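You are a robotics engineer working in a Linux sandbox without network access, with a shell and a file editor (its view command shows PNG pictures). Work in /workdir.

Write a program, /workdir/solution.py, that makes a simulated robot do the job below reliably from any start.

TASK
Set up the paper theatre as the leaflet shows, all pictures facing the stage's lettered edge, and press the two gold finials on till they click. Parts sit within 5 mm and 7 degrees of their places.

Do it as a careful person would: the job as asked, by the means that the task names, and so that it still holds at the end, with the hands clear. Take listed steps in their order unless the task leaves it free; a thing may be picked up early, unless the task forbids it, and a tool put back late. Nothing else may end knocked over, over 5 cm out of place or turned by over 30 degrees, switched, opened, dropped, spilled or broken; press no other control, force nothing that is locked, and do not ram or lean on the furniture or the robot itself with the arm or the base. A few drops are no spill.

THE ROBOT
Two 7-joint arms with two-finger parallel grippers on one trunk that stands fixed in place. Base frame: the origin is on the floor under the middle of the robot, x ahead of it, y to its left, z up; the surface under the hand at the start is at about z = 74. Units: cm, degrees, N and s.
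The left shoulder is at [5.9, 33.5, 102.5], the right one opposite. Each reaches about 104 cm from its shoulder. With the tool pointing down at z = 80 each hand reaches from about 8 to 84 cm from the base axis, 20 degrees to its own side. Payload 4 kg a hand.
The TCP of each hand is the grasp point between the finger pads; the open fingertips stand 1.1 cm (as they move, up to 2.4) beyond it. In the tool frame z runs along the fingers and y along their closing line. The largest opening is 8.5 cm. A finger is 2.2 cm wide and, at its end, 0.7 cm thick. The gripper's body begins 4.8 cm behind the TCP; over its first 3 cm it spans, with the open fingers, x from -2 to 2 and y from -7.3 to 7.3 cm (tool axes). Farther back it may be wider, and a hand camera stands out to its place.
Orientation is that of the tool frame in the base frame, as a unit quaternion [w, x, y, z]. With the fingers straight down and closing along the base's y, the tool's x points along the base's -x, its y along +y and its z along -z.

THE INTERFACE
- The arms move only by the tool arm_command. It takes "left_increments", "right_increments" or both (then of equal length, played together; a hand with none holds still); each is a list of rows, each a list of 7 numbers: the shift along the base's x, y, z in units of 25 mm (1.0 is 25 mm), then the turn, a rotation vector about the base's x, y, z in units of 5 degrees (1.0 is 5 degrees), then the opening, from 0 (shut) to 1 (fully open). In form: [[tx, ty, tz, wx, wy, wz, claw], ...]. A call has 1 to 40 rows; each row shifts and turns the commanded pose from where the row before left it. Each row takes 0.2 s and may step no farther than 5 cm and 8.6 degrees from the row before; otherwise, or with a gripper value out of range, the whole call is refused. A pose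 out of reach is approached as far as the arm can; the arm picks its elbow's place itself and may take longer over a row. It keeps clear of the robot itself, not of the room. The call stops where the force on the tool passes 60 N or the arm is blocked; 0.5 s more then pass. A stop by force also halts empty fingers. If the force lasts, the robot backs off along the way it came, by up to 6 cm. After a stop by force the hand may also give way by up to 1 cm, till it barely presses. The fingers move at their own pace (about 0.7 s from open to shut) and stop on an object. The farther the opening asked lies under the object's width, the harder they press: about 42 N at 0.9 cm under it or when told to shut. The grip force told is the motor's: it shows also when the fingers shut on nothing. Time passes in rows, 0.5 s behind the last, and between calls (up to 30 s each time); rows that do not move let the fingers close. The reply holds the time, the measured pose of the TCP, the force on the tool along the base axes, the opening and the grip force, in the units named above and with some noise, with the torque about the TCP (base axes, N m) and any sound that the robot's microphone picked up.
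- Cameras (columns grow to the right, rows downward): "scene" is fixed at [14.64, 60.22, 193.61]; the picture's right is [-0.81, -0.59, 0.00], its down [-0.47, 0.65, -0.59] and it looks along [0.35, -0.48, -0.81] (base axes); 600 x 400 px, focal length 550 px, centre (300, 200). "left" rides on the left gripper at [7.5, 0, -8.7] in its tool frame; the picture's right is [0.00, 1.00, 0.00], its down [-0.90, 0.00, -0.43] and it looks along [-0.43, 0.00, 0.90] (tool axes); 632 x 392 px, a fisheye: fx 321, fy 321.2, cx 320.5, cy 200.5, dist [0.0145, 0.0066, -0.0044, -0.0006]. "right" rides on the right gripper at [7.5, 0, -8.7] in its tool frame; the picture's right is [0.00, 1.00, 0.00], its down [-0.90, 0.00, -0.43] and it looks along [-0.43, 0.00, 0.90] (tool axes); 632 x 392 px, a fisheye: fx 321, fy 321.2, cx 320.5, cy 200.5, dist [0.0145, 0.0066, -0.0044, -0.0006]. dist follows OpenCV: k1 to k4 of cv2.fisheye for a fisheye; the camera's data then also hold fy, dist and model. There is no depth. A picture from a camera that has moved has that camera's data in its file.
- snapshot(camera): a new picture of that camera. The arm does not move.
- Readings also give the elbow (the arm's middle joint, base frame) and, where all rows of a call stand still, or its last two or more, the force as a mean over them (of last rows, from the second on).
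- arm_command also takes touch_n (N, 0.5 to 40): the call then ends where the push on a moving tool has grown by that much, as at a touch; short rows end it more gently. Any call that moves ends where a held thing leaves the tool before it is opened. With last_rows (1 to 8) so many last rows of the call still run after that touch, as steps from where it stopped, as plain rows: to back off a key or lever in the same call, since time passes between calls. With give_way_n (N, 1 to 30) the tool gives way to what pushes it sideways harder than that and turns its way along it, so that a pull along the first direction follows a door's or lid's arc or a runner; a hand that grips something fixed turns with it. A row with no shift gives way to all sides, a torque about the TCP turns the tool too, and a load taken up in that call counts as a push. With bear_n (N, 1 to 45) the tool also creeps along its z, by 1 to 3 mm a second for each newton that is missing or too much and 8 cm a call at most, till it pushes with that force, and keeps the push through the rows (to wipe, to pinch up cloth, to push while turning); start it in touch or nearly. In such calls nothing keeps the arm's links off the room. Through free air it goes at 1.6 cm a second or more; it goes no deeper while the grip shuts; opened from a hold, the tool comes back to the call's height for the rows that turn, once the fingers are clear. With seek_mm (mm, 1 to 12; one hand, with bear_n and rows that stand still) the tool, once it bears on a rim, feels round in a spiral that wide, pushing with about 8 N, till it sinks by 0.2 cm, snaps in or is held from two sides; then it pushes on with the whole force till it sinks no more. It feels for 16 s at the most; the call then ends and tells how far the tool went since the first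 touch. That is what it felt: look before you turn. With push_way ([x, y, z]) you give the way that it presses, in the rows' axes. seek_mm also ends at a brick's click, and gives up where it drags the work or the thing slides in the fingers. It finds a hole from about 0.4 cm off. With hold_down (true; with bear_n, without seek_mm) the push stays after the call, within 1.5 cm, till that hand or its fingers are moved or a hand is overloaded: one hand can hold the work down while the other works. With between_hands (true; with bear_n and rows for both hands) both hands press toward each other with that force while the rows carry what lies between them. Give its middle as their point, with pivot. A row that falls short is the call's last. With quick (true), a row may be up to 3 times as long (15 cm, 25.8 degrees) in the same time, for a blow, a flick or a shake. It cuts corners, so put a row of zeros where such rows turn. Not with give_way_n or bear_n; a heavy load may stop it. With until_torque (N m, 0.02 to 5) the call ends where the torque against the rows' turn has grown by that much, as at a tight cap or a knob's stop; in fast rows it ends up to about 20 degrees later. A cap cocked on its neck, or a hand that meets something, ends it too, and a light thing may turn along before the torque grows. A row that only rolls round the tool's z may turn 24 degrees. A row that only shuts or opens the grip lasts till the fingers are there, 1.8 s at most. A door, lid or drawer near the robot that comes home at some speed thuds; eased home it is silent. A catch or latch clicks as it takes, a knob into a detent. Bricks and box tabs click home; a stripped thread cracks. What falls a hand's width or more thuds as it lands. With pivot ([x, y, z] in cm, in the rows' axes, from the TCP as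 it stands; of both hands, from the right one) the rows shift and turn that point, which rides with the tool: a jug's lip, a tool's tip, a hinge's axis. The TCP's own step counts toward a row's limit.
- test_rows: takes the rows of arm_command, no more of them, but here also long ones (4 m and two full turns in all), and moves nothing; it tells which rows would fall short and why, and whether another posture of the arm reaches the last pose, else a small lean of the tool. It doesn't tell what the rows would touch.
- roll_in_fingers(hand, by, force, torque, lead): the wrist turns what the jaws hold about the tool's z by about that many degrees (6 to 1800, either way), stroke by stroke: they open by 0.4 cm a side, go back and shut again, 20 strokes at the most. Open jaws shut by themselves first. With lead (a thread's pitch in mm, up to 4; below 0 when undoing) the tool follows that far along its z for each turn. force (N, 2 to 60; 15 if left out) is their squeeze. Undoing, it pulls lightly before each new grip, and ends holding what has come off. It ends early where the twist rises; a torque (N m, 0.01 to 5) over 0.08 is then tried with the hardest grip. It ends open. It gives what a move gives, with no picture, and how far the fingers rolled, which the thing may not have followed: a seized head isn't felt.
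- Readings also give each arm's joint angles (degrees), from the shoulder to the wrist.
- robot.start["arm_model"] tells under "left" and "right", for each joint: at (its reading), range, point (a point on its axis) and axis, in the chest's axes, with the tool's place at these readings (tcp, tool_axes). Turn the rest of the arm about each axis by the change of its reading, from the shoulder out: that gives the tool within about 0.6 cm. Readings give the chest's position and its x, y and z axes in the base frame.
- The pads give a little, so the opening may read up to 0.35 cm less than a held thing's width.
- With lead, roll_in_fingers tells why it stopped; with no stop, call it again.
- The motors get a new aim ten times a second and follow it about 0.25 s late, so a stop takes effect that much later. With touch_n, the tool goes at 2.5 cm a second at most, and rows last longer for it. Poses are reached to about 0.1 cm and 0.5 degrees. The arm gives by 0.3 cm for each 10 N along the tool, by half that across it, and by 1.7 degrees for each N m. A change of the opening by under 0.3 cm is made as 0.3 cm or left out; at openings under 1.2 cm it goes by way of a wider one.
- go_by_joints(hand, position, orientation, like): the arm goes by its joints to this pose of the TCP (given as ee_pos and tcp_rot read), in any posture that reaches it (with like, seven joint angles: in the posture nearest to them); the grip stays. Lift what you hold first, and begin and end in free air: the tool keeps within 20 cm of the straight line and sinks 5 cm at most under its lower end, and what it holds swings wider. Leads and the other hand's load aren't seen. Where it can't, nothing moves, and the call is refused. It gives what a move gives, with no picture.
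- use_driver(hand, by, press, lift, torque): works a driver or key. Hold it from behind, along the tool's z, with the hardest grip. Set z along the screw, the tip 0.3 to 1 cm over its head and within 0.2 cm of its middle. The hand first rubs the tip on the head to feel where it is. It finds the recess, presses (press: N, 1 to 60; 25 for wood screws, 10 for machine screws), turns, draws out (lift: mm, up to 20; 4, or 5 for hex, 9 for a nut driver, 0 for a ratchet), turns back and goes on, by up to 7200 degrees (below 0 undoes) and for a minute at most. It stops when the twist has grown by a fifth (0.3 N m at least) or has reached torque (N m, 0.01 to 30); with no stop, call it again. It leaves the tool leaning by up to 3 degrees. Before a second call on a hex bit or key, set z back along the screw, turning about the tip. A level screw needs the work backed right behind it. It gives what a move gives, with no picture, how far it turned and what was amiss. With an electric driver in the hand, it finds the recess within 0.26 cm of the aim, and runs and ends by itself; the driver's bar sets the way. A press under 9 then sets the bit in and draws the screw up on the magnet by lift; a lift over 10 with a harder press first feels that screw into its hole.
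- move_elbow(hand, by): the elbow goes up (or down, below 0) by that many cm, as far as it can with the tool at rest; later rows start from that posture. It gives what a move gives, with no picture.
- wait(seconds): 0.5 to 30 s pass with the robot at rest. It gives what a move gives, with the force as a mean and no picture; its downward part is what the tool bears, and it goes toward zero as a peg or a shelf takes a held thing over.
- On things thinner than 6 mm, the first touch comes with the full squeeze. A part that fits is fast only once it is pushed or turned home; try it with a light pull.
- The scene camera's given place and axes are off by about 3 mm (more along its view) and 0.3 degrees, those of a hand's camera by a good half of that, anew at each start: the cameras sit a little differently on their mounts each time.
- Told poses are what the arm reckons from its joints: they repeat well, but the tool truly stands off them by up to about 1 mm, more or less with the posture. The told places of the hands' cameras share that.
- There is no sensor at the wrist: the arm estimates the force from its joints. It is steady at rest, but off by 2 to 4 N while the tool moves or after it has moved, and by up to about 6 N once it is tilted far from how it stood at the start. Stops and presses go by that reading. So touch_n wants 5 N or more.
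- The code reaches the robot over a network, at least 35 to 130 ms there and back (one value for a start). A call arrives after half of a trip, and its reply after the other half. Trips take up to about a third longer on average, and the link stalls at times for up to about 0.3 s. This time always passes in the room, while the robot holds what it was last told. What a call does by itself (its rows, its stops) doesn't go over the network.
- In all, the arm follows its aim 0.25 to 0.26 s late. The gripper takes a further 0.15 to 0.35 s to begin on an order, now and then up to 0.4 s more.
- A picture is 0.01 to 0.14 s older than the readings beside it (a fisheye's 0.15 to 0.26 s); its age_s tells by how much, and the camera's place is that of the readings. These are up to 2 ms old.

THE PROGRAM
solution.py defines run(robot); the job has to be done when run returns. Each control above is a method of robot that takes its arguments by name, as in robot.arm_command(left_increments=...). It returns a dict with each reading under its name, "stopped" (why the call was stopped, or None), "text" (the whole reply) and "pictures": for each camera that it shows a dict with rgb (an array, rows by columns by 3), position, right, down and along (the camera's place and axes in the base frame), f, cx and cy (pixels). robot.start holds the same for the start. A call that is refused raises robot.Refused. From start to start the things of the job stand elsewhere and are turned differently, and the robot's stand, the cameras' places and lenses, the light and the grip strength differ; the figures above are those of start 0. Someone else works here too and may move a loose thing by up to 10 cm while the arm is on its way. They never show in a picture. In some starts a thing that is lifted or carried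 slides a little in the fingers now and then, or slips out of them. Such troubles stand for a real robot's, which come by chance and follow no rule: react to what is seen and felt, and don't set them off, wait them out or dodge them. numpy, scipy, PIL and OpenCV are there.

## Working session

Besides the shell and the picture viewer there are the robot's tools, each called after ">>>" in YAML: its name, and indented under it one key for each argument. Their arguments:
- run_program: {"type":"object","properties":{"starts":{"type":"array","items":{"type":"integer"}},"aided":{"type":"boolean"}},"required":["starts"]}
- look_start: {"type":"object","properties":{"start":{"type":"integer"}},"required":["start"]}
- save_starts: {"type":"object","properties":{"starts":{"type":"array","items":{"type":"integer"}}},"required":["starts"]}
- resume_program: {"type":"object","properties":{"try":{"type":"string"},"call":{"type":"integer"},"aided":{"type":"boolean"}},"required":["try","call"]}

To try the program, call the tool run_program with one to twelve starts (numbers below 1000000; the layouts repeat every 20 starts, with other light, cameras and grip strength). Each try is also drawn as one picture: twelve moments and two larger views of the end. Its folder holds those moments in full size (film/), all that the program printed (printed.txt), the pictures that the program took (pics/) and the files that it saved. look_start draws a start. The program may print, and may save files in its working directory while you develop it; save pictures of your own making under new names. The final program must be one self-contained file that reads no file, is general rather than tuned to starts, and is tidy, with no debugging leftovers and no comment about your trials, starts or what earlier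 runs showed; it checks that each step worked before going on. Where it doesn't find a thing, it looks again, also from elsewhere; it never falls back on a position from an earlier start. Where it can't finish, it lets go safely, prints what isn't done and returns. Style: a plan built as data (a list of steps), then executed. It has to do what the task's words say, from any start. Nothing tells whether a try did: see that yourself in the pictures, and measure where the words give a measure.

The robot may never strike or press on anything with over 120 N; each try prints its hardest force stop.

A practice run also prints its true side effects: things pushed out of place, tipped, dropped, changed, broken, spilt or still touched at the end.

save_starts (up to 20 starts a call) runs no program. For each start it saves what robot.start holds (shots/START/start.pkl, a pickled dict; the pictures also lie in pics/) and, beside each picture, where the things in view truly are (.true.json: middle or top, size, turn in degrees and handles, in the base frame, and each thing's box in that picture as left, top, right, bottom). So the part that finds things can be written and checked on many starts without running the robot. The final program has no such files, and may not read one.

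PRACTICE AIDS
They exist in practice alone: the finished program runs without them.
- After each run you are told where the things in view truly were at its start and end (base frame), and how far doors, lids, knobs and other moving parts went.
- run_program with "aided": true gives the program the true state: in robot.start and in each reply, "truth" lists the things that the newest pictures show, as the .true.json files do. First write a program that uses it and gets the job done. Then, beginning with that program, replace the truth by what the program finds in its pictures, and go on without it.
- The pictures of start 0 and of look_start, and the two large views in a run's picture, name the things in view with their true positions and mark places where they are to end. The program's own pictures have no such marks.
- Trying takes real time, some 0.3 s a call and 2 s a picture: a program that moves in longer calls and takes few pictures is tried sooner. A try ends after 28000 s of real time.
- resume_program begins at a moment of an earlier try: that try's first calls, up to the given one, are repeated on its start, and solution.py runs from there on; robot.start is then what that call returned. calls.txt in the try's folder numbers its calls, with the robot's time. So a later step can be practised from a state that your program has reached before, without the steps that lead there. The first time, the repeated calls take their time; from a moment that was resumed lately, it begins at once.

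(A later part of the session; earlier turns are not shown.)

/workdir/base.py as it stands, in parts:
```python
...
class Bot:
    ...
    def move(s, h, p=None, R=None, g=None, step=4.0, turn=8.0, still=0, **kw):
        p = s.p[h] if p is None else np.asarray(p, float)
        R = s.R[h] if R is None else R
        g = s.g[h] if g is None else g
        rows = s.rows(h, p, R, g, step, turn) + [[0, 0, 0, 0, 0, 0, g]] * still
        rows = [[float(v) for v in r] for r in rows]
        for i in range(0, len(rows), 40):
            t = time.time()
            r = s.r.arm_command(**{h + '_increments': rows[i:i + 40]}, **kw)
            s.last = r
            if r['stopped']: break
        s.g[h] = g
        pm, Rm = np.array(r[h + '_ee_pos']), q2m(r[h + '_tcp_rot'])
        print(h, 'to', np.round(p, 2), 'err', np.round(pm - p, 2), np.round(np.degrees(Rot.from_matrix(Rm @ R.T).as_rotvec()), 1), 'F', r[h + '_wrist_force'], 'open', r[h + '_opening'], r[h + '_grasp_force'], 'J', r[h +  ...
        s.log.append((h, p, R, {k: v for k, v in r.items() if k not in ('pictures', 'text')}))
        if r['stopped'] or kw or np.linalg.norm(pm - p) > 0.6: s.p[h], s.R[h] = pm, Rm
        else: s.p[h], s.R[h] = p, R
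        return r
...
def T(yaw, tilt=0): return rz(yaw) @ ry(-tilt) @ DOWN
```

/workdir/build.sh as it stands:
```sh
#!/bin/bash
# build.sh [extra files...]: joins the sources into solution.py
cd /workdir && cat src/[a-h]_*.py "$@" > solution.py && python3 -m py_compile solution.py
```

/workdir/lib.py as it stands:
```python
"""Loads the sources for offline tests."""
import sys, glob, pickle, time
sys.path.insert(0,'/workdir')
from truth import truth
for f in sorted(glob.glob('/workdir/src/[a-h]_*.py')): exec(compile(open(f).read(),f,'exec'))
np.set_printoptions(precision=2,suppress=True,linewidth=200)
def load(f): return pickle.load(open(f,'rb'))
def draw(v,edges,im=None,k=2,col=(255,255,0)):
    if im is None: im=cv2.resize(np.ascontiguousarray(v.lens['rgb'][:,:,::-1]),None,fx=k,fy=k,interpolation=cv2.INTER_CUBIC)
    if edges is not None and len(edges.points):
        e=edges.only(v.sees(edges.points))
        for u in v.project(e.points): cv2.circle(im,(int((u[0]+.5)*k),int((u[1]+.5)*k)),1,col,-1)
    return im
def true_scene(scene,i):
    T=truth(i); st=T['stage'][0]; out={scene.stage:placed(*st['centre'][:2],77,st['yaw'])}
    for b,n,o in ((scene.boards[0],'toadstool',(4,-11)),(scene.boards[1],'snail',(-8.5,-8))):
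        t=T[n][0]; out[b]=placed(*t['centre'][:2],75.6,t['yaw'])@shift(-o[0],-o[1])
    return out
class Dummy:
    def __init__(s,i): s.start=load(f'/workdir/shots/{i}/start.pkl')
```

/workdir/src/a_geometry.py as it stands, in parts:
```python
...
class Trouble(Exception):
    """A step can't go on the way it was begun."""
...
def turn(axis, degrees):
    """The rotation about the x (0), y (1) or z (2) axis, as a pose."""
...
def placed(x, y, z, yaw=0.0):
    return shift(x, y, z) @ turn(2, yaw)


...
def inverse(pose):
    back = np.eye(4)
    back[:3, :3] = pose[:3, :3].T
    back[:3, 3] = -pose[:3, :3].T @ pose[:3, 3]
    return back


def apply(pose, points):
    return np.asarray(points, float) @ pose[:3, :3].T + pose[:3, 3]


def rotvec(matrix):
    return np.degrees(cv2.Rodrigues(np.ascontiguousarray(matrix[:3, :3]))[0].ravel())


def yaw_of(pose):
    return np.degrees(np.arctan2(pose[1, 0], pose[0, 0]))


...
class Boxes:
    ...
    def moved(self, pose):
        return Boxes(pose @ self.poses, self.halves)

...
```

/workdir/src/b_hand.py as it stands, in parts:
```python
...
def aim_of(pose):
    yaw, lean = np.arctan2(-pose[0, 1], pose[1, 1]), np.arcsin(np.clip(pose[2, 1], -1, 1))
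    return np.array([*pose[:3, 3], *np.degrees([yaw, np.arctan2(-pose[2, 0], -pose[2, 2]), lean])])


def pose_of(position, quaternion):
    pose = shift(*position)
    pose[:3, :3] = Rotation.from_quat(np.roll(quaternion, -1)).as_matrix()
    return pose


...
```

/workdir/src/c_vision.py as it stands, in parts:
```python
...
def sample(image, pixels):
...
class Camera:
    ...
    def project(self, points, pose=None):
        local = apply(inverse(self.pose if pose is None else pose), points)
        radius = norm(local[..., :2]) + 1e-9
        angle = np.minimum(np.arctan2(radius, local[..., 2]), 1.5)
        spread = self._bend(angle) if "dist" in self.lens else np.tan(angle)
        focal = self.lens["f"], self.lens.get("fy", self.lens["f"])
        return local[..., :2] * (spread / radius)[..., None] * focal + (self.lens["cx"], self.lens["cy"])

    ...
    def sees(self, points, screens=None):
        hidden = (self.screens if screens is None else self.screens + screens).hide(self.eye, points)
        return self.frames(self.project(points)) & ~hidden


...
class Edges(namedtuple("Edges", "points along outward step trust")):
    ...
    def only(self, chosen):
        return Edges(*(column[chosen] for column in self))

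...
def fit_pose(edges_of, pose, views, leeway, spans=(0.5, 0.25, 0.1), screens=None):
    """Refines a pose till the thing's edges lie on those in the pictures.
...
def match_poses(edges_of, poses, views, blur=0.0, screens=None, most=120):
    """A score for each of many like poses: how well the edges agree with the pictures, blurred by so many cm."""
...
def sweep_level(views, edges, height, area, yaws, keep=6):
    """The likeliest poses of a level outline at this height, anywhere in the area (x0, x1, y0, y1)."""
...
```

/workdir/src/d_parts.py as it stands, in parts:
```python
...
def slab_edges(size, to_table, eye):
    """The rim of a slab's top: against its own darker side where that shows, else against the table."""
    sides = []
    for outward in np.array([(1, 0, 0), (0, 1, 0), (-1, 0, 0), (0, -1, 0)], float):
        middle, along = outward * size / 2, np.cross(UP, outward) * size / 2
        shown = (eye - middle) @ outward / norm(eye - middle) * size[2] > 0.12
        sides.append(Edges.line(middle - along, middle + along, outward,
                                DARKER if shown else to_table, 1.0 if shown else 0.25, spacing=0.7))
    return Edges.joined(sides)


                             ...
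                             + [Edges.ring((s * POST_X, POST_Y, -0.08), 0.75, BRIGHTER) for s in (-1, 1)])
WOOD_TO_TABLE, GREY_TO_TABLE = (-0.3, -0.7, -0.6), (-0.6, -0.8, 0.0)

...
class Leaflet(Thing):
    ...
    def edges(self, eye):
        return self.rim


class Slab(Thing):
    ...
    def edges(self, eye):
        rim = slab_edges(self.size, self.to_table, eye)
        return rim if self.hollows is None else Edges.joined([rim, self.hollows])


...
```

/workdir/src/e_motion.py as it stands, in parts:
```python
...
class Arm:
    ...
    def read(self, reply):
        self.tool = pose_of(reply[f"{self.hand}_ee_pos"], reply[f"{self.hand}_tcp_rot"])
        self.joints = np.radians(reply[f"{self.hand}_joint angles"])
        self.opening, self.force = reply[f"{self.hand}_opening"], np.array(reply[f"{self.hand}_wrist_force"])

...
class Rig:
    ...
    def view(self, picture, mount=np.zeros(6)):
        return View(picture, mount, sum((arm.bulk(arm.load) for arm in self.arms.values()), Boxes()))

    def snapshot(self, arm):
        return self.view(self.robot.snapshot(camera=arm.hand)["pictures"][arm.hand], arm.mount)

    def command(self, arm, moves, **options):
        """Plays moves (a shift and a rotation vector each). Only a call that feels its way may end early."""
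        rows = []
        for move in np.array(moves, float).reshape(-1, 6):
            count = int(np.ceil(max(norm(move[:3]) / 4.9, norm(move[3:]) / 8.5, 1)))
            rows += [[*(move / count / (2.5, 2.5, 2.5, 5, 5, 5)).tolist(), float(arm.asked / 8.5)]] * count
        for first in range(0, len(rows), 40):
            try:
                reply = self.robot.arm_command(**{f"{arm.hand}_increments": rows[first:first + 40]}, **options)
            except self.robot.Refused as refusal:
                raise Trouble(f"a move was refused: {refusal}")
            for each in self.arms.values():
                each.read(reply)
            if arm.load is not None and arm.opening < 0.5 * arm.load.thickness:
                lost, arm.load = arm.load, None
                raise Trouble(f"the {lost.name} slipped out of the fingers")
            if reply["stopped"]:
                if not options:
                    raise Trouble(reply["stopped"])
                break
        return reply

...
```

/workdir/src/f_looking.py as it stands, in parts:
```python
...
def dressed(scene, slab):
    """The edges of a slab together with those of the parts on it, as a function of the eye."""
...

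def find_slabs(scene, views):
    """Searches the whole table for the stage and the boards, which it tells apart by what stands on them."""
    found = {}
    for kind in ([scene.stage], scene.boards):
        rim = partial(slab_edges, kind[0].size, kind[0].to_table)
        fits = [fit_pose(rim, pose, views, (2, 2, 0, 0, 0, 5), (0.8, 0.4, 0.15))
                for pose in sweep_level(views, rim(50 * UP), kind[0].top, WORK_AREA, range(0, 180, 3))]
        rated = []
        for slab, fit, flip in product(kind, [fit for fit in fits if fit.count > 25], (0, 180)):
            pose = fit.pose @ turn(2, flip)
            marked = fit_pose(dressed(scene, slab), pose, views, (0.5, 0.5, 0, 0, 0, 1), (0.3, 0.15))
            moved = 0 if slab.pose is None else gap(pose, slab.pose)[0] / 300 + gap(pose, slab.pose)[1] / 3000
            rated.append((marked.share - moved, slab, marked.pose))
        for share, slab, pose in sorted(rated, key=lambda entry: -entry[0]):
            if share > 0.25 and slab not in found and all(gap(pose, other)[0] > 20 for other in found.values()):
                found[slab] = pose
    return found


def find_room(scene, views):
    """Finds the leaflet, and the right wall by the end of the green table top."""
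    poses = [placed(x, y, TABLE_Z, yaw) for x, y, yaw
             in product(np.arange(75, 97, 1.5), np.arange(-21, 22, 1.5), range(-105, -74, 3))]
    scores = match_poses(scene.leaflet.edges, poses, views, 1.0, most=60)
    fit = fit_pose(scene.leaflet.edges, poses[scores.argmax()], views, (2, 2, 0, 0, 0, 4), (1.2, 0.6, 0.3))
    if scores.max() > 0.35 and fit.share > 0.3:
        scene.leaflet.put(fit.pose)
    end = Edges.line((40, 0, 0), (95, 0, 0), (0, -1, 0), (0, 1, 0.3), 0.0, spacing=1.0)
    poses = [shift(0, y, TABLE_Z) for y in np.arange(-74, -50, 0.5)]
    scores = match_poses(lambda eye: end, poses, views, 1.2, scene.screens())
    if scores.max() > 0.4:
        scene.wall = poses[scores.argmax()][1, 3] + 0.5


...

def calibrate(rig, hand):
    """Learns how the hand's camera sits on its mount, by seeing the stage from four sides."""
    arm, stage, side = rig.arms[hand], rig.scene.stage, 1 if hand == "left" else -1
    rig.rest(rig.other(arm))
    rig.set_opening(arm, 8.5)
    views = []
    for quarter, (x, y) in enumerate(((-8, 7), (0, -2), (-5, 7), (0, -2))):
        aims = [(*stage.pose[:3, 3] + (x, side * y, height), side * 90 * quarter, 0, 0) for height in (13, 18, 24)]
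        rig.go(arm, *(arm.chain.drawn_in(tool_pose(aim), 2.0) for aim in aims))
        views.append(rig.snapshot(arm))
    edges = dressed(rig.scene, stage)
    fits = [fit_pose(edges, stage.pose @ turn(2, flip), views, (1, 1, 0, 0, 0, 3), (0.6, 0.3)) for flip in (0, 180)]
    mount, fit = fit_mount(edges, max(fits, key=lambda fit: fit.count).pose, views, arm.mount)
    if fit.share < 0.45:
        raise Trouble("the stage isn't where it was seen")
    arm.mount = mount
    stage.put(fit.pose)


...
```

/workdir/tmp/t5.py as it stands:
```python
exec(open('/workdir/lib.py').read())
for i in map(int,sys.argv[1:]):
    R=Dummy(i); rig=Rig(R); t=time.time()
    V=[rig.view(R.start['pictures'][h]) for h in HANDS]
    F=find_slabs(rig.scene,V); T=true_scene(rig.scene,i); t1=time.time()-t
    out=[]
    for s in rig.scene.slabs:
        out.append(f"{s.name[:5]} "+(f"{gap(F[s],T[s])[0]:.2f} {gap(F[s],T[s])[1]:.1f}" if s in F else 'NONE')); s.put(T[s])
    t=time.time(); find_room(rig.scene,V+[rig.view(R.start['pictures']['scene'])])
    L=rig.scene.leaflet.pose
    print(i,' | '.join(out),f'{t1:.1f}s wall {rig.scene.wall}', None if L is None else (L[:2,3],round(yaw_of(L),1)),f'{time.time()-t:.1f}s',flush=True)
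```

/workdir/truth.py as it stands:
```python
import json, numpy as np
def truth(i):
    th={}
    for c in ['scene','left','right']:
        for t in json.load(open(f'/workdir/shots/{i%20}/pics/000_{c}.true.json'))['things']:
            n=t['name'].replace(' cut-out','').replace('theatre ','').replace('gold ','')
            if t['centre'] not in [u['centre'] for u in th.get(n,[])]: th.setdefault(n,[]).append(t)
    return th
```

```bash
cd /workdir && cat > tmp/t7.py <<'E'
exec(open('/workdir/lib.py').read())
import json
# is the layout the same for i and i+20?
for i in range(20,24):
    a=json.load(open(f'shots/{i}/pics/000_scene.true.json'))['things']; b=json.load(open(f'shots/{i-20}/pics/000_scene.true.json'))['things']
    print(i,[ (t['centre'],t['yaw'],t['tilt']) for t in a if 'finial' in t['name'] or 'stage' in t['name']],[ (t['centre'],t['yaw'],t['tilt']) for t in b if 'finial' in t['name'] or 'stage' in t['name']])
S={0:[],1:[]}
for i in range(40):
    R=Dummy(i); rig=Rig(R); T=true_scene(rig.scene,i)
    for h in HANDS:
        v=rig.view(R.start['pictures'][h]); 
        for k,s in enumerate(rig.scene.slabs):
            e=slab_edges(s.size,s.to_table,apply(inverse(T[s]),v.eye)); e=e.only(e.trust<1).moved(T[s]); e=e.only(v.sees(e.points))
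            if len(e.points)<15: continue
            d=sample(v.tones,v.project(e.points+.7*e.outward))-sample(v.tones,v.project(e.points-.7*e.outward))
            S[min(k,1)].append(np.median(d,0))
for k in S: print(k,np.percentile(S[k],[0,5,25,50,75,95,100],axis=0))
E
OMP_NUM_THREADS=1 python3 tmp/t7.py
```

```text
20 [([62.5, -2.3, 75.5], 176.0, 0), ([78.1, -31.7, 76.6], -38.0, 95), ([66.3, -52.6, 75.2], -74.0, 160)] [([62.5, -2.2, 75.5], 176.0, 0), ([78.1, -31.6, 76.6], -38.0, 95), ([66.3, -52.6, 75.2], -74.0, 160)]
21 [([61.8, 0.5, 75.5], 12.0, 0), ([50.8, -26.4, 76.6], -16.0, 95), ([71.8, -18.7, 75.0], 7.0, 80)] [([61.8, 0.5, 75.5], 12.0, 0), ([50.8, -26.4, 76.6], -16.0, 95), ([71.8, -18.7, 75.0], 7.0, 80)]
22 [([62.3, -3.3, 75.5], 13.0, 0), ([49.8, -37.2, 76.6], 46.0, 95), ([65.1, -24.6, 76.6], -16.0, 95)] [([62.3, -3.3, 75.5], 13.0, 0), ([49.8, -37.2, 76.6], 46.0, 95), ([65.1, -24.6, 76.6], -16.0, 95)]
23 [([56.0, -0.8, 75.5], -153.0, 0), ([50.9, -22.1, 76.6], 152.0, 95), ([57.0, -34.9, 76.6], 64.0, 95)] [([56.0, -0.8, 75.5], -153.0, 0), ([50.9, -22.1, 76.6], 152.0, 95), ([57.0, -34.9, 76.6], 64.0, 95)]
0 [[-0.42 -0.68 -0.7 ]
 [-0.38 -0.66 -0.65]
 [-0.3  -0.52 -0.57]
 [-0.27 -0.44 -0.5 ]
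 [-0.24 -0.3  -0.35]
 [-0.19 -0.19 -0.27]
 [-0.07 -0.05 -0.11]]
1 [[-0.37 -0.66 -0.75]
 [-0.35 -0.36 -0.28]
 [-0.31 -0.27 -0.02]
 [-0.26 -0.24  0.02]
 [-0.   -0.14  0.03]
 [ 0.09 -0.03  0.05]
 [ 0.15 -0.01  0.22]]
```

```bash
cd /workdir && cat > ed.py <<'E'
def sub(f,a,b,n=1):
    f='/workdir/src/'+[g for g in __import__('os').listdir('/workdir/src') if g.startswith(f)][0]
    s=open(f).read(); assert s.count(a)>=1,('missing',f,a); assert n==0 or s.count(a)==1,('ambiguous',f,a); open(f,'w').write(s.replace(a,b))
def swap(f,start,end,new):
    """replaces from the text 'start' up to (not including) the text 'end' (None: to the file's end)"""
    f='/workdir/src/'+[g for g in __import__('os').listdir('/workdir/src') if g.startswith(f)][0]
    s=open(f).read(); assert s.count(start)==1,('start',s.count(start),start); i=s.index(start); j=len(s) if end is None else s.index(end,i+1)
    open(f,'w').write(s[:i]+new+s[j:])
E
python3 - <<'E'
from ed import *
swap('f','def find_slabs','def find_room','''def around(pose, shifts, turns):
    return np.array([pose @ placed(x, y, 0, yaw) for yaw, x, y in product(turns, shifts, shifts)])


def find_slabs(scene, views):
    """Searches the whole table for the stage and the boards, which it tells apart by what stands on them."""
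    found = {}
    for kind in ([scene.stage], scene.boards):
        rim, rated = partial(slab_edges, kind[0].size, kind[0].to_table), []
        for pose in sweep_level(views, rim(50 * UP), kind[0].top, WORK_AREA, range(0, 180, 3)):
            near = around(pose, np.arange(-2.4, 2.5, 0.4), range(-4, 5, 2))
            fit = fit_pose(rim, near[match_poses(rim, near, views, 0.4).argmax()], views, (1, 1, 0, 0, 0, 3), (0.6, 0.3))
            for slab, flip in product(kind if fit.count > 25 else (), (0, 180)):
                whole = fit_pose(dressed(scene, slab), fit.pose @ turn(2, flip), views, (0.5, 0.5, 0, 0, 0, 1), (0.3, 0.15))
                stayed = slab.pose is not None and gap(whole.pose, slab.pose)[0] < 15 and gap(whole.pose, slab.pose)[1] < 60
                if whole.share > 0.25:
                    rated.append((whole.share * whole.count * (3 if stayed else 1), slab, whole.pose))
        for _, slab, pose in sorted(rated, key=lambda entry: -entry[0]):
            if slab not in found and all(gap(pose, other)[0] > 20 for other in found.values()):
                found[slab] = pose
    return found


''')
sub('d','1.0 if shown else 0.25, spacing','1.0 if shown else 0.4, spacing')
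sub('d','WOOD_TO_TABLE, GREY_TO_TABLE = (-0.3, -0.7, -0.6), (-0.6, -0.8, 0.0)','WOOD_TO_TABLE, GREY_TO_TABLE = (-0.3, -0.45, -0.5), (-0.2, -0.25, 0.0)')
E
(OMP_NUM_THREADS=1 python3 tmp/t5.py $(seq 0 19) > tmp/o1.txt 2>&1 & OMP_NUM_THREADS=1 python3 tmp/t5.py $(seq 20 39) > tmp/o2.txt 2>&1; wait); cat tmp/o1.txt tmp/o2.txt | sed 's/np.float64//;s/array//'
```

```text
0 stage 0.14 0.6 | scene 0.18 0.0 | arch  0.23 0.4 3.3s wall -62.5 (([85.84,  0.37]), (-85.6)) 0.2s
1 stage 0.13 0.5 | scene 0.07 0.1 | arch  0.22 0.5 3.2s wall -62.5 (([86.03,  2.32]), (-94.6)) 0.2s
2 stage 0.22 0.5 | scene 0.13 0.2 | arch  0.15 0.9 3.3s wall -62.0 (([83.95,  7.54]), (-93.6)) 0.2s
3 stage 0.45 0.4 | scene 0.21 0.4 | arch  0.33 0.1 3.1s wall -62.0 (([85.02, -9.46]), (-85.6)) 0.2s
4 stage 0.30 0.2 | scene 0.30 0.2 | arch  0.24 0.4 3.1s wall -57.5 (([85.37, -2.49]), (-83.8)) 0.1s
5 stage 0.14 0.5 | scene 0.10 0.3 | arch  0.25 0.2 3.0s wall -63.0 (([81.2 ,  3.83]), (-88.9)) 0.2s
6 stage 0.41 0.1 | scene 0.19 0.9 | arch  0.14 0.5 3.0s wall -62.5 (([82.81, -2.79]), (-86.4)) 0.1s
7 stage 0.35 0.2 | scene 0.54 0.3 | arch  0.06 0.0 3.1s wall -62.5 (([82.95,  3.46]), (-86.7)) 0.2s
8 stage 0.12 0.1 | scene 0.10 0.2 | arch  0.26 0.7 3.1s wall -63.0 (([84.73, -3.05]), (-93.2)) 0.2s
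9 stage 0.30 0.2 | scene 0.36 0.1 | arch  0.22 0.6 3.2s wall -63.0 (([85.06,  7.56]), (-97.7)) 0.1s
10 stage 0.27 0.0 | scene 0.39 0.5 | arch  0.49 0.1 3.1s wall -61.5 (([82.92,  5.36]), (-95.6)) 0.2s
11 stage 0.35 0.2 | scene 0.29 0.5 | arch  0.55 1.0 3.3s wall -58.0 (([85.67,  1.02]), (-94.1)) 0.2s
12 stage 0.40 0.5 | scene 0.33 0.3 | arch  0.39 0.7 3.2s wall -62.0 (([85.73, -4.05]), (-87.5)) 0.2s
13 stage 0.21 0.9 | scene 0.43 0.1 | arch  0.33 0.1 3.0s wall -62.0 (([86.36,  2.55]), (-88.3)) 0.2s
14 stage 0.41 0.3 | scene 0.12 0.4 | arch  0.11 0.3 2.9s wall -57.5 (([84.26, -6.58]), (-92.8)) 0.1s
15 stage 0.54 0.1 | scene 0.44 0.0 | arch  0.15 0.2 3.0s wall -67.0 (([85.73, -4.19]), (-93.9)) 0.1s
16 stage 0.27 0.0 | scene 0.12 0.3 | arch  0.26 0.1 2.8s wall -62.5 (([82.25, -2.57]), (-87.9)) 0.2s
17 stage 0.26 0.9 | scene 0.05 0.4 | arch  0.27 0.3 3.1s wall -62.0 (([82.41, -7.11]), (-93.0)) 0.1s
18 stage 0.16 0.3 | scene 0.35 0.1 | arch  0.06 0.3 3.1s wall -62.0 (([84.89,  5.08]), (-91.8)) 0.2s
19 stage 0.23 0.7 | scene 0.03 0.4 | arch  0.30 0.1 3.0s wall -62.0 (([85.11,  8.67]), (-87.7)) 0.1s
20 stage 0.48 0.2 | scene 0.02 0.1 | arch  0.53 0.6 3.3s wall -62.0 (([85.42,  1.11]), (-85.8)) 0.2s
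21 stage 0.28 0.2 | scene 0.22 0.5 | arch  0.16 0.5 3.0s wall -63.0 (([86.45,  1.84]), (-95.7)) 0.2s
22 stage 0.22 0.5 | scene 0.23 0.0 | arch  0.14 0.4 3.4s wall -62.5 (([84.58,  7.07]), (-95.6)) 0.2s
23 stage 0.15 0.1 | scene 0.07 0.1 | arch  0.36 0.1 3.1s wall -62.5 (([ 84.38, -10.13]), (-85.7)) 0.2s
24 stage 0.11 0.3 | scene 0.14 0.0 | arch  0.20 0.1 3.4s wall -59.0 (([85.14, -2.85]), (-85.4)) 0.2s
25 stage 0.14 0.4 | scene 0.20 0.4 | arch  0.13 0.2 3.1s wall -62.0 (([81.07,  3.68]), (-88.7)) 0.2s
26 stage 0.16 0.0 | scene 0.18 0.4 | arch  0.22 0.0 3.0s wall -62.5 (([83.42, -3.82]), (-87.5)) 0.1s
27 stage 0.25 0.2 | scene 0.38 0.6 | arch  0.22 0.2 2.9s wall -63.0 (([83.08,  2.85]), (-86.7)) 0.2s
28 stage 0.02 0.1 | scene 0.15 0.1 | arch  0.32 0.3 3.0s wall -62.5 (([84.62, -3.93]), (-92.2)) 0.2s
29 stage 0.42 0.1 | scene 0.43 0.3 | arch  0.42 0.5 3.4s wall -63.5 (([83.35,  6.03]), (-100.4)) 0.2s
30 stage 0.53 0.2 | scene 0.55 0.6 | arch  0.33 0.0 3.1s wall -63.0 (([83.68,  4.53]), (-96.2)) 0.2s
31 stage 0.41 0.1 | scene 0.08 0.4 | arch  0.56 0.7 3.0s wall -57.5 (([85.27, -0.22]), (-94.6)) 0.2s
32 stage 0.00 0.2 | scene 0.20 0.2 | arch  0.33 0.3 3.2s wall -61.5 (([85.57, -5.02]), (-87.5)) 0.2s
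33 stage 0.45 0.7 | scene 0.19 0.3 | arch  0.34 0.1 2.9s wall -63.0 (([86.03,  0.8 ]), (-89.0)) 0.1s
34 stage 0.19 0.3 | scene 0.26 0.3 | arch  0.05 0.5 2.9s wall -58.0 (([84.5 , -6.26]), (-92.7)) 0.2s
35 stage 0.35 0.0 | scene 0.32 0.0 | arch  0.51 0.1 2.7s wall -68.0 (([85.26, -4.8 ]), (-95.1)) 0.1s
36 stage 0.12 0.2 | scene 0.06 0.3 | arch  0.79 0.3 2.8s wall -62.5 (([82.01, -1.86]), (-88.4)) 0.2s
37 stage 0.07 0.1 | scene 0.12 0.4 | arch  0.18 0.4 3.2s wall -62.5 (([82.23, -7.08]), (-92.7)) 0.2s
38 stage 0.14 0.2 | scene 0.21 0.2 | arch  0.36 0.2 3.0s wall -62.0 (([84.54,  4.53]), (-93.2)) 0.2s
39 stage 0.07 0.9 | scene 0.14 0.3 | arch  0.16 0.3 3.0s wall -63.5 (([84.69,  8.13]), (-89.5)) 0.2s
```

```bash
cd /workdir && cat > src/z_debug.py <<'E'


# ================================================================ DEBUG LAYER
import pickle, time, traceback, base64, zlib
np.set_printoptions(precision=2, suppress=True, linewidth=200)
DBG = dict(call=0, t=0.0, snap=0, truth={}, rig=None, step=0)
_logf = open("log.txt", "w")


def log(*a, show=False):
    s = f"[{DBG['call']:3d} {DBG['t']:5.0f}] " + " ".join(str(x) for x in a)
    _logf.write(s + "\n"); _logf.flush()
    if show: print(s)


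def state_of(rig):
    sc = rig.scene
    things = [sc.leaflet, *sc.slabs, *sc.parts.values()]
    return dict(wall=sc.wall, step=DBG['step'], call=DBG['call'],
                things={t.name: (t.base and t.base.name, t.local) for t in things},
                arms={h: dict(tool=a.tool, joints=a.joints, opening=a.opening, asked=a.asked, mount=a.mount, camera=a.camera,
                              load=a.load and a.load.name, carried=a.carried) for h, a in rig.arms.items()})


def restore(rig, st, readings=True):
    sc = rig.scene
    things = {t.name: t for t in [sc.leaflet, *sc.slabs, *sc.parts.values()]}
    sc.wall = st['wall']
    for n, (b, l) in st['things'].items():
        things[n].base, things[n].local = things.get(b), l
    for h, d in st['arms'].items():
        for k, v in d.items():
            if readings or k not in ('tool', 'joints', 'opening'):
                setattr(rig.arms[h], k, things.get(v) if k == 'load' else v)


class Spy:
    def __init__(self, robot):
        self.r, self.Refused, self.start = robot, robot.Refused, robot.start
        DBG['first'] = {k: v for k, v in robot.start.items()}
        pickle.dump(DBG['first'], open("first.pkl", "wb"))

    def __getattr__(self, name):
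        def call(**kw):
            rep = getattr(self.r, name)(**kw)
            DBG['call'] += 1
            DBG['t'] = rep.get('time', DBG['t'])
            for t in rep.get('truth', []) if isinstance(rep.get('truth'), list) else (rep.get('truth') or {}).get('things', []):
                DBG['truth'].setdefault(t['name'], {})[DBG['call']] = DBG['truth'].get(t['name'], {}).get(DBG['call'], []) + [t]
            if name == 'snapshot':
                DBG['snap'] += 1
                pic = rep['pictures'][kw['camera']]
                pickle.dump(dict(picture=pic, camera=kw['camera'], state=state_of(DBG['rig']), truth=rep.get('truth')), open(f"s{DBG['call']:04d}.pkl", "wb"))
                log('snapshot', kw['camera'])
            else:
                h = kw.get('hand') or ('left' if 'left_increments' in kw else 'right')
                opts = {k: v for k, v in kw.items() if 'increments' not in k}
                extra = {k: v for k, v in rep.items() if not k.startswith(('left', 'right', 'chest')) and k not in ('time', 'stopped', 'text', 'pictures', 'truth')}
                log(name[:4], h[0], len(kw.get(h + '_increments', [])), opts or '', aim_of(pose_of(rep[h + '_ee_pos'], rep[h + '_tcp_rot'])),
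                    'F', np.array(rep[h + '_wrist_force']).round(1), 'M', np.array(rep[h + '_moment']), 'op', rep[h + '_opening'], rep[h + '_grasp_force'], extra or '',
                    ('STOP ' + rep['stopped']) if rep['stopped'] else '')
                if (extra or rep['stopped'] or 'seek_mm' in opts) and DBG.get('texts', 0) < 40:
                    DBG['texts'] = DBG.get('texts', 0) + 1
                    log('TEXT', repr(rep['text'][:400]))
            return rep
        return call


def true_of(name):
    key = [k for k in DBG['truth'] if name.split()[-1 if 'post' in name or 'finial' in name else 0] in k]
    if not key: return None
    c = max(DBG['truth'][key[0]])
    return [(c, t['centre'], t['yaw'], t['tilt']) for t in DBG['truth'][key[0]][c]]


def overlay(tag, view, edges):
    im = cv2.resize(np.ascontiguousarray(view.lens['rgb'][:, :, ::-1]), None, fx=2, fy=2, interpolation=cv2.INTER_CUBIC)
    if len(edges.points):
        for u in view.project(edges.only(view.sees(edges.points)).points):
            cv2.circle(im, (int(2 * u[0] + 1), int(2 * u[1] + 1)), 1, (255, 255, 0), -1)
    cv2.imwrite(f"o{DBG['call']:04d}_{tag}.jpg", im)


_fit_pose = fit_pose
def fit_pose(edges_of, pose, views, leeway, spans=(0.5, 0.25, 0.1), screens=None):
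    fit = _fit_pose(edges_of, pose, views, leeway, spans, screens)
    import sys
    who = sys._getframe(1).f_code.co_name
    if who not in ('find_slabs', 'find_room', '<listcomp>', 'calibrate'):
        d = inverse(pose) @ fit.pose
        name = getattr(getattr(edges_of, '__self__', None), 'name', 'slab')
        log('fit', who, name, f"share {fit.share:.2f} n {fit.count}", 'moved', d[:3, 3], rotvec(d), 'spread', fit.spread, 'at', fit.pose[:3, 3], round(yaw_of(fit.pose), 1),
            '' if name == 'slab' else true_of(name) or '')
        overlay(name.replace(' ', '_'), views[-1], edges_of(apply(inverse(fit.pose), views[-1].eye)).moved(fit.pose))
    return fit


_fit_mount = fit_mount
def fit_mount(*a):
    mount, fit = _fit_mount(*a)
    log('mount', mount, f"share {fit.share:.2f} n {fit.count}", fit.pose[:3, 3], round(yaw_of(fit.pose), 2), true_of('stage') or '')
    return mount, fit


_Trouble_init = Trouble.__init__
def _tinit(self, *a):
    Exception.__init__(self, *a)
    log('TROUBLE', *a, show=True)
Trouble.__init__ = _tinit

_Rig_init = Rig.__init__
def _rinit(self, robot):
    _Rig_init(self, robot)
    DBG['rig'] = self
    if RESUME is not None:
        restore(self, RESUME, readings=False)
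Rig.__init__ = _rinit
RESUME = None


def traced(index, action):
    def step(rig, *arguments):
        DBG['step'] = index
        pickle.dump(state_of(rig), open(f"step{index:02d}_c{DBG['call']:04d}.pkl", "wb"))
        log('STEP', index, action.__name__, *arguments, f'cpu {time.process_time():.0f}')
        return action(rig, *arguments)
    step.__name__, step.__doc__ = action.__name__, action.__doc__
    return step


_run = run
def run(robot):
    first = 0 if RESUME is None else RESUME['step']
    if RESUME is not None:
        DBG['call'] = RESUME['call']
    PLAN[:] = [(traced(i, step[0]), *step[1:]) for i, step in enumerate(PLAN) if i >= first]
    try:
        _run(Spy(robot))
    except Exception:
        log(traceback.format_exc(), show=True)
    log('END', f'cpu {time.process_time():.0f}', show=True)
E
./build.sh src/z_debug.py
```

```text
(no output)
```

>>> run_program:
  starts: [1,3]
  aided: true

```text
start 1: the program ran to its end; ended at 293 s after 156 calls; force stops 0; side effects: none; picture: runs/006_start1/film.png
truly, at the start (base frame, cm): theatre stage middle [61.8, 0.5, 75.5], turned 12.0 degrees; sky backdrop cut-out middle [73.6, 32.2, 82.6], turned -97.0 degrees; apple tree cut-out middle [70.7, -27.6, 80.7], turned -87.0 degrees; cottage cut-out middle [64.9, 26.7, 79.5], turned -97.0 degrees; fir tree cut-out middle [66.2, 37.6, 80.8], turned -97.0 degrees; pink flower cut-out middle [62.3, -28.0, 78.9], turned -87.0 degrees; sunflower cut-out middle [59.1, 37.0, 78.9], turned -97.0 degrees; tulip cut-out middle [57.8, 26.6, 78.8], turned -97.0 degrees; toadstool cut-out middle [51.3, 30.9, 77.2], turned -97.0 degrees; snail cut-out middle [53.9, -28.5, 77.1], turned -87.0 degrees; theatre post middle [72.8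, -36.4, 83.9], turned -87.0 degrees; theatre post middle [65.9, -36.8, 83.9], turned -87.0 degrees; theatre arch middle [62.8, -44.8, 79.1], turned -177.0 degrees; gold finial middle [50.8, -26.4, 76.6], turned -16.0 degrees; gold finial middle [71.8, -18.7, 75.0], turned 7.0 degrees; slotted scenery board middle [62.7, 33.5, 74.8], turned -97.0 degrees
truly, at the end (base frame, cm): theatre stage middle [61.8, 0.5, 75.5], turned 12.0 degrees; sky backdrop cut-out middle [60.2, 8.4, 84.0], turned 12.0 degrees; apple tree cut-out middle [53.9, 3.3, 82.1], turned 12.0 degrees; cottage cut-out middle [60.9, 4.9, 80.9], turned 12.0 degrees; fir tree cut-out middle [68.1, 6.0, 82.2], turned 11.0 degrees; pink flower cut-out middle [62.5, -28.0, 78.9], turned -87.0 degrees; sunflower cut-out middle [68.5, 2.0, 80.3], turned 12.0 degrees; tulip cut-out middle [61.8, 0.4, 80.2], turned 12.0 degrees; snail cut-out middle [53.9, -28.5, 77.1], turned -87.0 degrees; theatre post middle [72.8, -36.4, 83.9], turned -87.0 degrees; theatre post middle [65.9, -36.8, 83.9], turned -87.0 degrees; theatre arch middle [62.8, -44.8, 79.1], turned -177.0 degrees; gold finial middle [50.8, -26.4, 76.6], turned -16.0 degrees; gold finial middle [71.8, -18.7, 75.0], turned 7.0 degrees; arch parts board middle [62.3, -36.5, 75.4], turned -87.0 degrees; slotted scenery board middle [62.7, 33.5, 74.8], turned -97.0 degrees
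[156   293] TROUBLE the pink flower slipped out of the fingers
[156   293] Traceback (most recent call last):
  File "solution.py", line 1680, in run
    _run(Spy(robot))
    ~~~~^^^^^^^^^^^^
  File "solution.py", line 1542, in run
    action(rig, *arguments)
    ~~~~~~^^^^^^^^^^^^^^^^^
  File "solution.py", line 1668, in step
    return action(rig, *arguments)
  File "solution.py", line 1509, in set_part
    insert(rig, arm, place)
    ~~~~~~^^^^^^^^^^^^^^^^^
  File "solution.py", line 1479, in insert
    put = bring_over(rig, arm, place)
  File "solution.py", line 1435, in bring_over
    over = rig.go(arm, *(raised(put, place.depth + 1) for _, put in puts[:6]))
  File "solution.py", line 1167, in go
    self.follow(arm, route[0], feel)
    ~~~~~~~~~~~^^^^^^^^^^^^^^^^^^^^^
  File "solution.py", line 1156, in follow
    self.drive(arm, poses[:split], still=0 if feel else 1)
    ~~~~~~~~~~^^^^^^^^^^^^^^^^^^^^^^^^^^^^^^^^^^^^^^^^^^^^
  File "solution.py", line 1129, in drive
    return self.command(arm, moves + [np.zeros(6)] * still, **options)
           ~~~~~~~~~~~~^^^^^^^^^^^^^^^^^^^^^^^^^^^^^^^^^^^^^^^^^^^^^^^
  File "solution.py", line 1118, in command
    raise Trouble(f"the {lost.name} slipped out of the fingers")
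<run_path>.Trouble: the pink flower slipped out of the fingers

[156   293] END cpu 23

start 3: the program ran to its end; ended at 201 s after 118 calls; force stops 0; side effects: th apple tree is still touched; picture: runs/006_start3/film.png
truly, at the start (base frame, cm): theatre stage middle [56.0, -0.8, 75.5], turned -153.0 degrees; sky backdrop cut-out middle [75.1, 31.9, 82.6], turned -88.0 degrees; apple tree cut-out middle [74.1, -24.0, 80.7], turned -90.0 degrees; cottage cut-out middle [67.4, 25.1, 79.5], turned -88.0 degrees; fir tree cut-out middle [67.0, 36.1, 80.8], turned -88.0 degrees; pink flower cut-out middle [65.8, -24.0, 78.9], turned -90.0 degrees; sunflower cut-out middle [60.0, 34.4, 78.9], turned -88.0 degrees; tulip cut-out middle [60.4, 23.9, 78.8], turned -88.0 degrees; toadstool cut-out middle [53.3, 27.2, 77.2], turned -88.0 degrees; snail cut-out middle [57.3, -24.0, 77.1], turned -90.0 degrees; theatre post middle [75.8, -33.0, 83.9], turned -90.0 degrees; theatre post middle [68.8, -33.0, 83.9], turned -90.0 degrees; theatre arch middle [65.3, -40.8, 79.1], turned -180.0 degrees; gold finial middle [50.9, -22.1, 76.6], turned 152.0 degrees; gold finial middle [57.0, -34.9, 76.6], turned 64.0 degrees; slotted scenery board middle [64.1, 31.6, 74.8], turned -88.0 degrees
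truly, at the end (base frame, cm): theatre stage middle [56.0, -0.8, 75.5], turned -153.0 degrees; sky backdrop cut-out middle [75.1, 31.9, 82.6], turned -88.0 degrees; apple tree cut-out middle [35.9, -10.0, 96.8], turned -180.0 degrees; cottage cut-out middle [58.0, -4.6, 80.9], turned -153.0 degrees; fir tree cut-out middle [51.5, -8.0, 82.2], turned -153.0 degrees; pink flower cut-out middle [65.8, -24.0, 78.9], turned -90.0 degrees; sunflower cut-out middle [60.0, 34.4, 78.9], turned -88.0 degrees; tulip cut-out middle [60.4, 23.9, 78.8], turned -88.0 degrees; toadstool cut-out middle [53.3, 27.2, 77.2], turned -88.0 degrees; snail cut-out middle [57.3, -24.0, 77.1], turned -90.0 degrees; theatre post middle [75.8, -33.0, 83.9], turned -90.0 degrees; theatre post middle [68.8, -33.0, 83.9], turned -90.0 degrees; theatre arch middle [65.3, -40.8, 79.1], turned -180.0 degrees; gold finial middle [50.9, -22.1, 76.6], turned 152.0 degrees; gold finial middle [57.0, -34.9, 76.6], turned 64.0 degrees; slotted scenery board middle [64.1, 31.6, 74.8], turned -88.0 degrees
[118   201] TROUBLE the apple tree won't go into its place
[118   201] Traceback (most recent call last):
  File "solution.py", line 1680, in run
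    _run(Spy(robot))
    ~~~~^^^^^^^^^^^^
  File "solution.py", line 1542, in run
    action(rig, *arguments)
    ~~~~~~^^^^^^^^^^^^^^^^^
  File "solution.py", line 1668, in step
    return action(rig, *arguments)
  File "solution.py", line 1509, in set_part
    insert(rig, arm, place)
    ~~~~~~^^^^^^^^^^^^^^^^^
  File "solution.py", line 1488, in insert
    raise Trouble(f"the {arm.load.name} won't go into its place")
<run_path>.Trouble: the apple tree won't go into its place

[118   201] END cpu 12
```

```bash
cd /workdir; ls -la --time-style=full-iso runs/006_start1/ | sed -n '1,8p;$p'; ls -la --time-style=full-iso runs/006_start3/ | sed -n '1,8p;$p'; cut -c1-260 runs/006_start1/log.txt | sed -n '1,62p'
```

```text
total 33368
drwxr-xr-x 4 agent agent    4096 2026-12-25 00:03:10.366643137 +0000 .
drwxr-xr-x 7 agent agent    4096 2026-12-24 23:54:28.618624067 +0000 ..
-rw-r--r-- 1 agent agent    3483 1970-01-01 00:00:00.000000000 +0000 calls.txt
drwxr-xr-x 2 agent agent    4096 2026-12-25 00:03:10.350643136 +0000 film
-rw-r--r-- 1 agent agent 1576917 1970-01-01 00:00:00.000000000 +0000 film.png
-rw-r--r-- 1 agent agent 2213420 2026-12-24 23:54:27.680268765 +0000 first.pkl
-rw-r--r-- 1 agent agent   24396 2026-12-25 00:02:52.054642468 +0000 log.txt
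-rw-r--r-- 1 agent agent    4473 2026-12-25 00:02:19.988243424 +0000 step09_c0144.pkl
total 26196
drwxr-xr-x 4 agent agent    4096 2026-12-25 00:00:46.470637878 +0000 .
drwxr-xr-x 7 agent agent    4096 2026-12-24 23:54:28.618624067 +0000 ..
-rw-r--r-- 1 agent agent    2581 1970-01-01 00:00:00.000000000 +0000 calls.txt
drwxr-xr-x 2 agent agent    4096 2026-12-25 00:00:46.458637877 +0000 film
-rw-r--r-- 1 agent agent 1572637 1970-01-01 00:00:00.000000000 +0000 film.png
-rw-r--r-- 1 agent agent 2213438 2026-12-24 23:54:29.491170117 +0000 first.pkl
-rw-r--r-- 1 agent agent   20445 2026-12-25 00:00:18.242636846 +0000 log.txt
-rw-r--r-- 1 agent agent    4314 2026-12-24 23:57:15.582109118 +0000 step05_c0059.pkl
[  0     0] STEP 0 survey cpu 1
[  1     2] arm_ r 5  [ 52.02 -19.   103.95  -0.     4.81  -0.11] F [ 0.2  0.1 -0.7] M [-0.13 -0.09  0.01] op 8.51 0.2  
[  2     3] arm_ l 4  [ 51.98  16.96 104.06   0.     4.81   0.11] F [ 1.  -1.1 -2.3] M [ 0.1   0.11 -0.01] op 8.51 0.0  
[  3     3] snapshot left
[  4     3] snapshot right
[  5     3] snapshot scene
[  5     3] STEP 1 calibrate right cpu 4
[  6    10] arm_ l 10  [ 39.99  40.09 104.86  59.9    0.1   -0.06] F [ 0.5 -2.1  0.4] M [ 0.27  0.13 -0.11] op 8.51 0.0  
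[  7    12] arm_ r 7  [53.74 -6.59 90.02  0.11  0.11 -0.23] F [ 1.6  1.3 -1.9] M [-0.22  0.25 -0.01] op 8.51 0.1  
[  8    12] snapshot right
[  9    15] arm_ r 14  [ 61.75   2.5   90.06 -90.16  -0.     0.32] F [ 0.5  1.4 -0.7] M [-0.28  0.04  0.17] op 8.51 0.1  
[ 10    15] snapshot right
[ 11    19] arm_ r 14  [  56.81   -6.59   89.91 -179.77   -0.      0.  ] F [1.8 1.4 0.3] M [-0.22  0.27  0.  ] op 8.51 0.1  
[ 12    19] snapshot right
[ 13    22] arm_ r 14  [61.75  2.5  90.07 89.68  0.08  0.08] F [0.5 0.8 0.8] M [-0.22  0.03  0.11] op 8.51 0.1  
[ 14    22] snapshot right
[ 14    22] mount [ 0.06  0.11 -0.16  0.07  0.16 -0.05] share 0.93 n 1139 [61.81  0.39 77.  ] 11.66 [(14, [61.8, 0.5, 75.5], 12.0, 0)]
[ 14    22] STEP 2 calibrate left cpu 5
[ 15    29] arm_ r 28  [ 38.86 -35.97 104.87 -59.85   0.16  -0.04] F [0.5 0.4 1.6] M [-0.12  0.06 -0.02] op 8.51 0.2  
[ 16    32] arm_ l 11  [53.8   7.37 90.08  0.34 -0.   -0.23] F [ 0.  -1.3 -1.3] M [ 0.14 -0.02  0.02] op 8.51 0.1  
[ 17    32] snapshot left
[ 18    35] arm_ l 14  [61.84 -1.55 89.92 90.08  0.32  0.32] F [-0.8 -2.2  0.2] M [ 0.16 -0.17 -0.06] op 8.51 0.1  
[ 19    35] snapshot left
[ 20    39] arm_ l 14  [ 56.88   7.44  90.14 179.89  -0.34  -0.11] F [ 1.  -1.6 -2.1] M [0.17 0.11 0.01] op 8.51 0.0  
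[ 21    39] snapshot left
[ 22    42] arm_ l 14  [ 61.76  -1.69  89.94 -90.4   -0.     0.  ] F [-0.5 -1.1  0.7] M [ 0.08 -0.13 -0.05] op 8.51 0.0  
[ 23    42] snapshot left
[ 23    42] mount [ 0.03  0.01 -0.18  0.06 -0.01 -0.03] share 0.92 n 1159 [61.89  0.51 77.  ] 11.58 [(23, [61.8, 0.5, 75.5], 12.0, 0)]
[ 23    42] STEP 3 set_part left cottage cpu 5
[ 24    44] arm_ l 1  [ 61.76  -1.69  89.97 -90.16   0.16   0.  ] F [-0.7 -1.5  0.8] M [ 0.14 -0.14 -0.06] op 1.51 0.2  
[ 25    48] arm_ l 8  [ 52.34  20.71  86.72 -96.97   0.08   0.09] F [ 1.5 -2.4 -1.3] M [0.24 0.16 0.  ] op 1.51 0.0  
[ 26    48] snapshot left
[ 26    48] fit track slab share 0.84 n 328 moved [-0.1   0.01  0.  ] [0.   0.   0.03] spread [0.01 0.01 0.   0.   0.   0.08] at [62.77 33.55 75.6 ] -97.0 
[ 26    48] fit measure cottage share 0.84 n 144 moved [ 0.04 -0.02 -0.  ] [-0.69 -0.04 -0.06] spread [0.02 0.02 0.02 0.23 0.16 0.2 ] at [64.93 26.69 74.4 ] -97.1 [(26, [64.9, 26.7, 79.5], -97.0, 0)]
[ 27    51] arm_ l 9  [ 65.09  26.68  86.24 -97.22  -0.2   -0.74] F [ 0.8 -0.9  0. ] M [ 0.03  0.06 -0.01] op 1.51 0.1  
[ 28    54] arm_ l 4 {'touch_n': 12} [ 64.98  26.74  82.13 -96.73   0.07  -1.13] F [-1.  -2.2  0.9] M [ 0.24 -0.21  0.  ] op 1.51 0.1  
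[ 29    55] arm_ l 2  [ 65.1   26.6   82.11 -97.22   0.1   -0.24] F [-1.1 -1.7  0.4] M [ 0.16 -0.28 -0.02] op 1.51 0.0  
[ 30    56] arm_ l 2  [ 64.98  26.74  82.06 -97.22   0.1   -0.24] F [-1.3 -1.7  0.6] M [ 0.13 -0.33 -0.02] op 1.51 0.0  
[ 31    57] arm_ l 2  [ 65.01  26.67  82.17 -96.65   0.07  -1.13] F [-1.  -1.9  1.3] M [ 0.21 -0.24 -0.08] op 1.51 0.1  
[ 32    58] arm_ l 1  [ 65.01  26.68  82.15 -96.65   0.07  -1.13] F [-1.  -1.7  1.2] M [ 0.18 -0.23 -0.07] op 0.29 33.0  
[ 33    59] arm_ l 3  [ 65.02  26.63  84.19 -96.65  -0.02  -1.06] F [ 0.3 -0.5 -0.8] M [ 0.   -0.01 -0.02] op 0.29 32.1  
[ 34    68] arm_ l 38  [60.96  4.77 85.72 11.48 -0.02 -0.23] F [-0.6 -1.4 -1.1] M [ 0.11 -0.21 -0.1 ] op 0.29 32.6  
[ 35    68] snapshot left
[ 35    68] fit track slab share 0.89 n 186 moved [-0.01 -0.02  0.  ] [ 0.    0.   -0.08] spread [0.02 0.01 0.   0.   0.   0.08] at [61.88  0.49 77.  ] 11.5 
[ 36    69] arm_ l 2  [60.99  4.76 85.13 11.48 -0.02 -0.23] F [-0.6 -1.1 -0.7] M [ 0.04 -0.16 -0.03] op 0.29 33.0  
[ 37    70] arm_ l 2  [61.1   4.72 85.23 11.37  0.27  0.43] F [ 0.  -2.  -2.1] M [ 0.2  -0.13 -0.02] op 0.29 33.2  
[ 38    71] arm_ l 2  [61.01  4.78 85.1  11.36 -0.02 -0.23] F [ 1.  -1.1 -1.5] M [ 0.05  0.03 -0.01] op 0.29 32.9  
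[ 39    73] arm_ l 6 {'touch_n': 8} [61.03  4.8  83.54 11.36 -0.02 -0.23] F [ 1.1 -1.8  0.3] M [0.07 0.12 0.06] op 0.29 32.4  
[ 40    74] arm_ l 1  [61.03  4.81 83.53 11.36 -0.02 -0.23] F [ 1.1 -1.6 -0.5] M [0.05 0.11 0.06] op 1.48 0.0  
[ 41    77] arm_ l 14  [64.8  -2.46 88.86 41.33  0.11 -0.04] F [ 0.6 -0.7  0.8] M [0.02 0.09 0.02] op 1.48 0.0  
[ 42    77] snapshot left
[ 42    77] fit measure cottage share 0.73 n 125 moved [0.   0.02 0.02] [-1.96  0.    0.21] spread [0.04 0.05 0.09 0.39 0.4  0.47] at [61.02  4.78 75.82] 11.7 [(42, [60.9, 4.9, 80.9], 12.0, 2)]
[ 42    77] STEP 4 set_part left fir tree cpu 8
[ 43    87] arm_ l 34  [ 53.69  31.54  88.13 -96.81   0.01  -0.16] F [-0.3 -2.7 -1.6] M [0.21 0.   0.09] op 1.48 0.1  
[ 44    87] snapshot left
[ 44    87] fit track slab share 0.85 n 380 moved [-0.01 -0.03  0.  ] [0.   0.   0.01] spread [0.01 0.01 0.   0.   0.   0.06] at [62.74 33.57 75.6 ] -97.0 
[ 44    87] fit measure fir tree share 0.88 n 142 moved [ 0.   -0.01  0.  ] [-0.29 -0.19 -0.01] spread [0.02 0.02 0.02 0.27 0.15 0.2 ] at [66.26 37.67 74.4 ] -97.0 [(44, [66.2, 37.6, 80.8], -97.0, 0)]
[ 45    90] arm_ l 9  [ 66.37  37.72  88.66 -97.29   0.09  -0.08] F [ 0.1 -1.3 -0.8] M [ 0.12 -0.07  0.06] op 1.48 0.0  
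[ 46    93] arm_ l 4 {'touch_n': 12} [ 66.27  37.64  84.4  -96.81   0.01  -0.16] F [ 0.3 -0.8  1.1] M [0.12 0.08 0.  ] op 1.48 0.0  
[ 47    94] arm_ l 2  [ 66.36  37.72  84.43 -96.81   0.44  -0.54] F [ 0.6 -1.9 -0.4] M [0.25 0.06 0.05] op 1.48 0.1  
[ 48    95] arm_ l 2  [ 66.23  37.7   84.36 -97.29   0.01  -0.16] F [ 0.7 -2.3 -1.2] M [0.31 0.11 0.08] op 1.48 0.0  
[ 49    96] arm_ l 2  [ 66.32  37.75  84.42 -96.81   0.35  -0.47] F [-0.4 -2.5 -0.7] M [ 0.31 -0.11  0.02] op 1.48 0.1  
```

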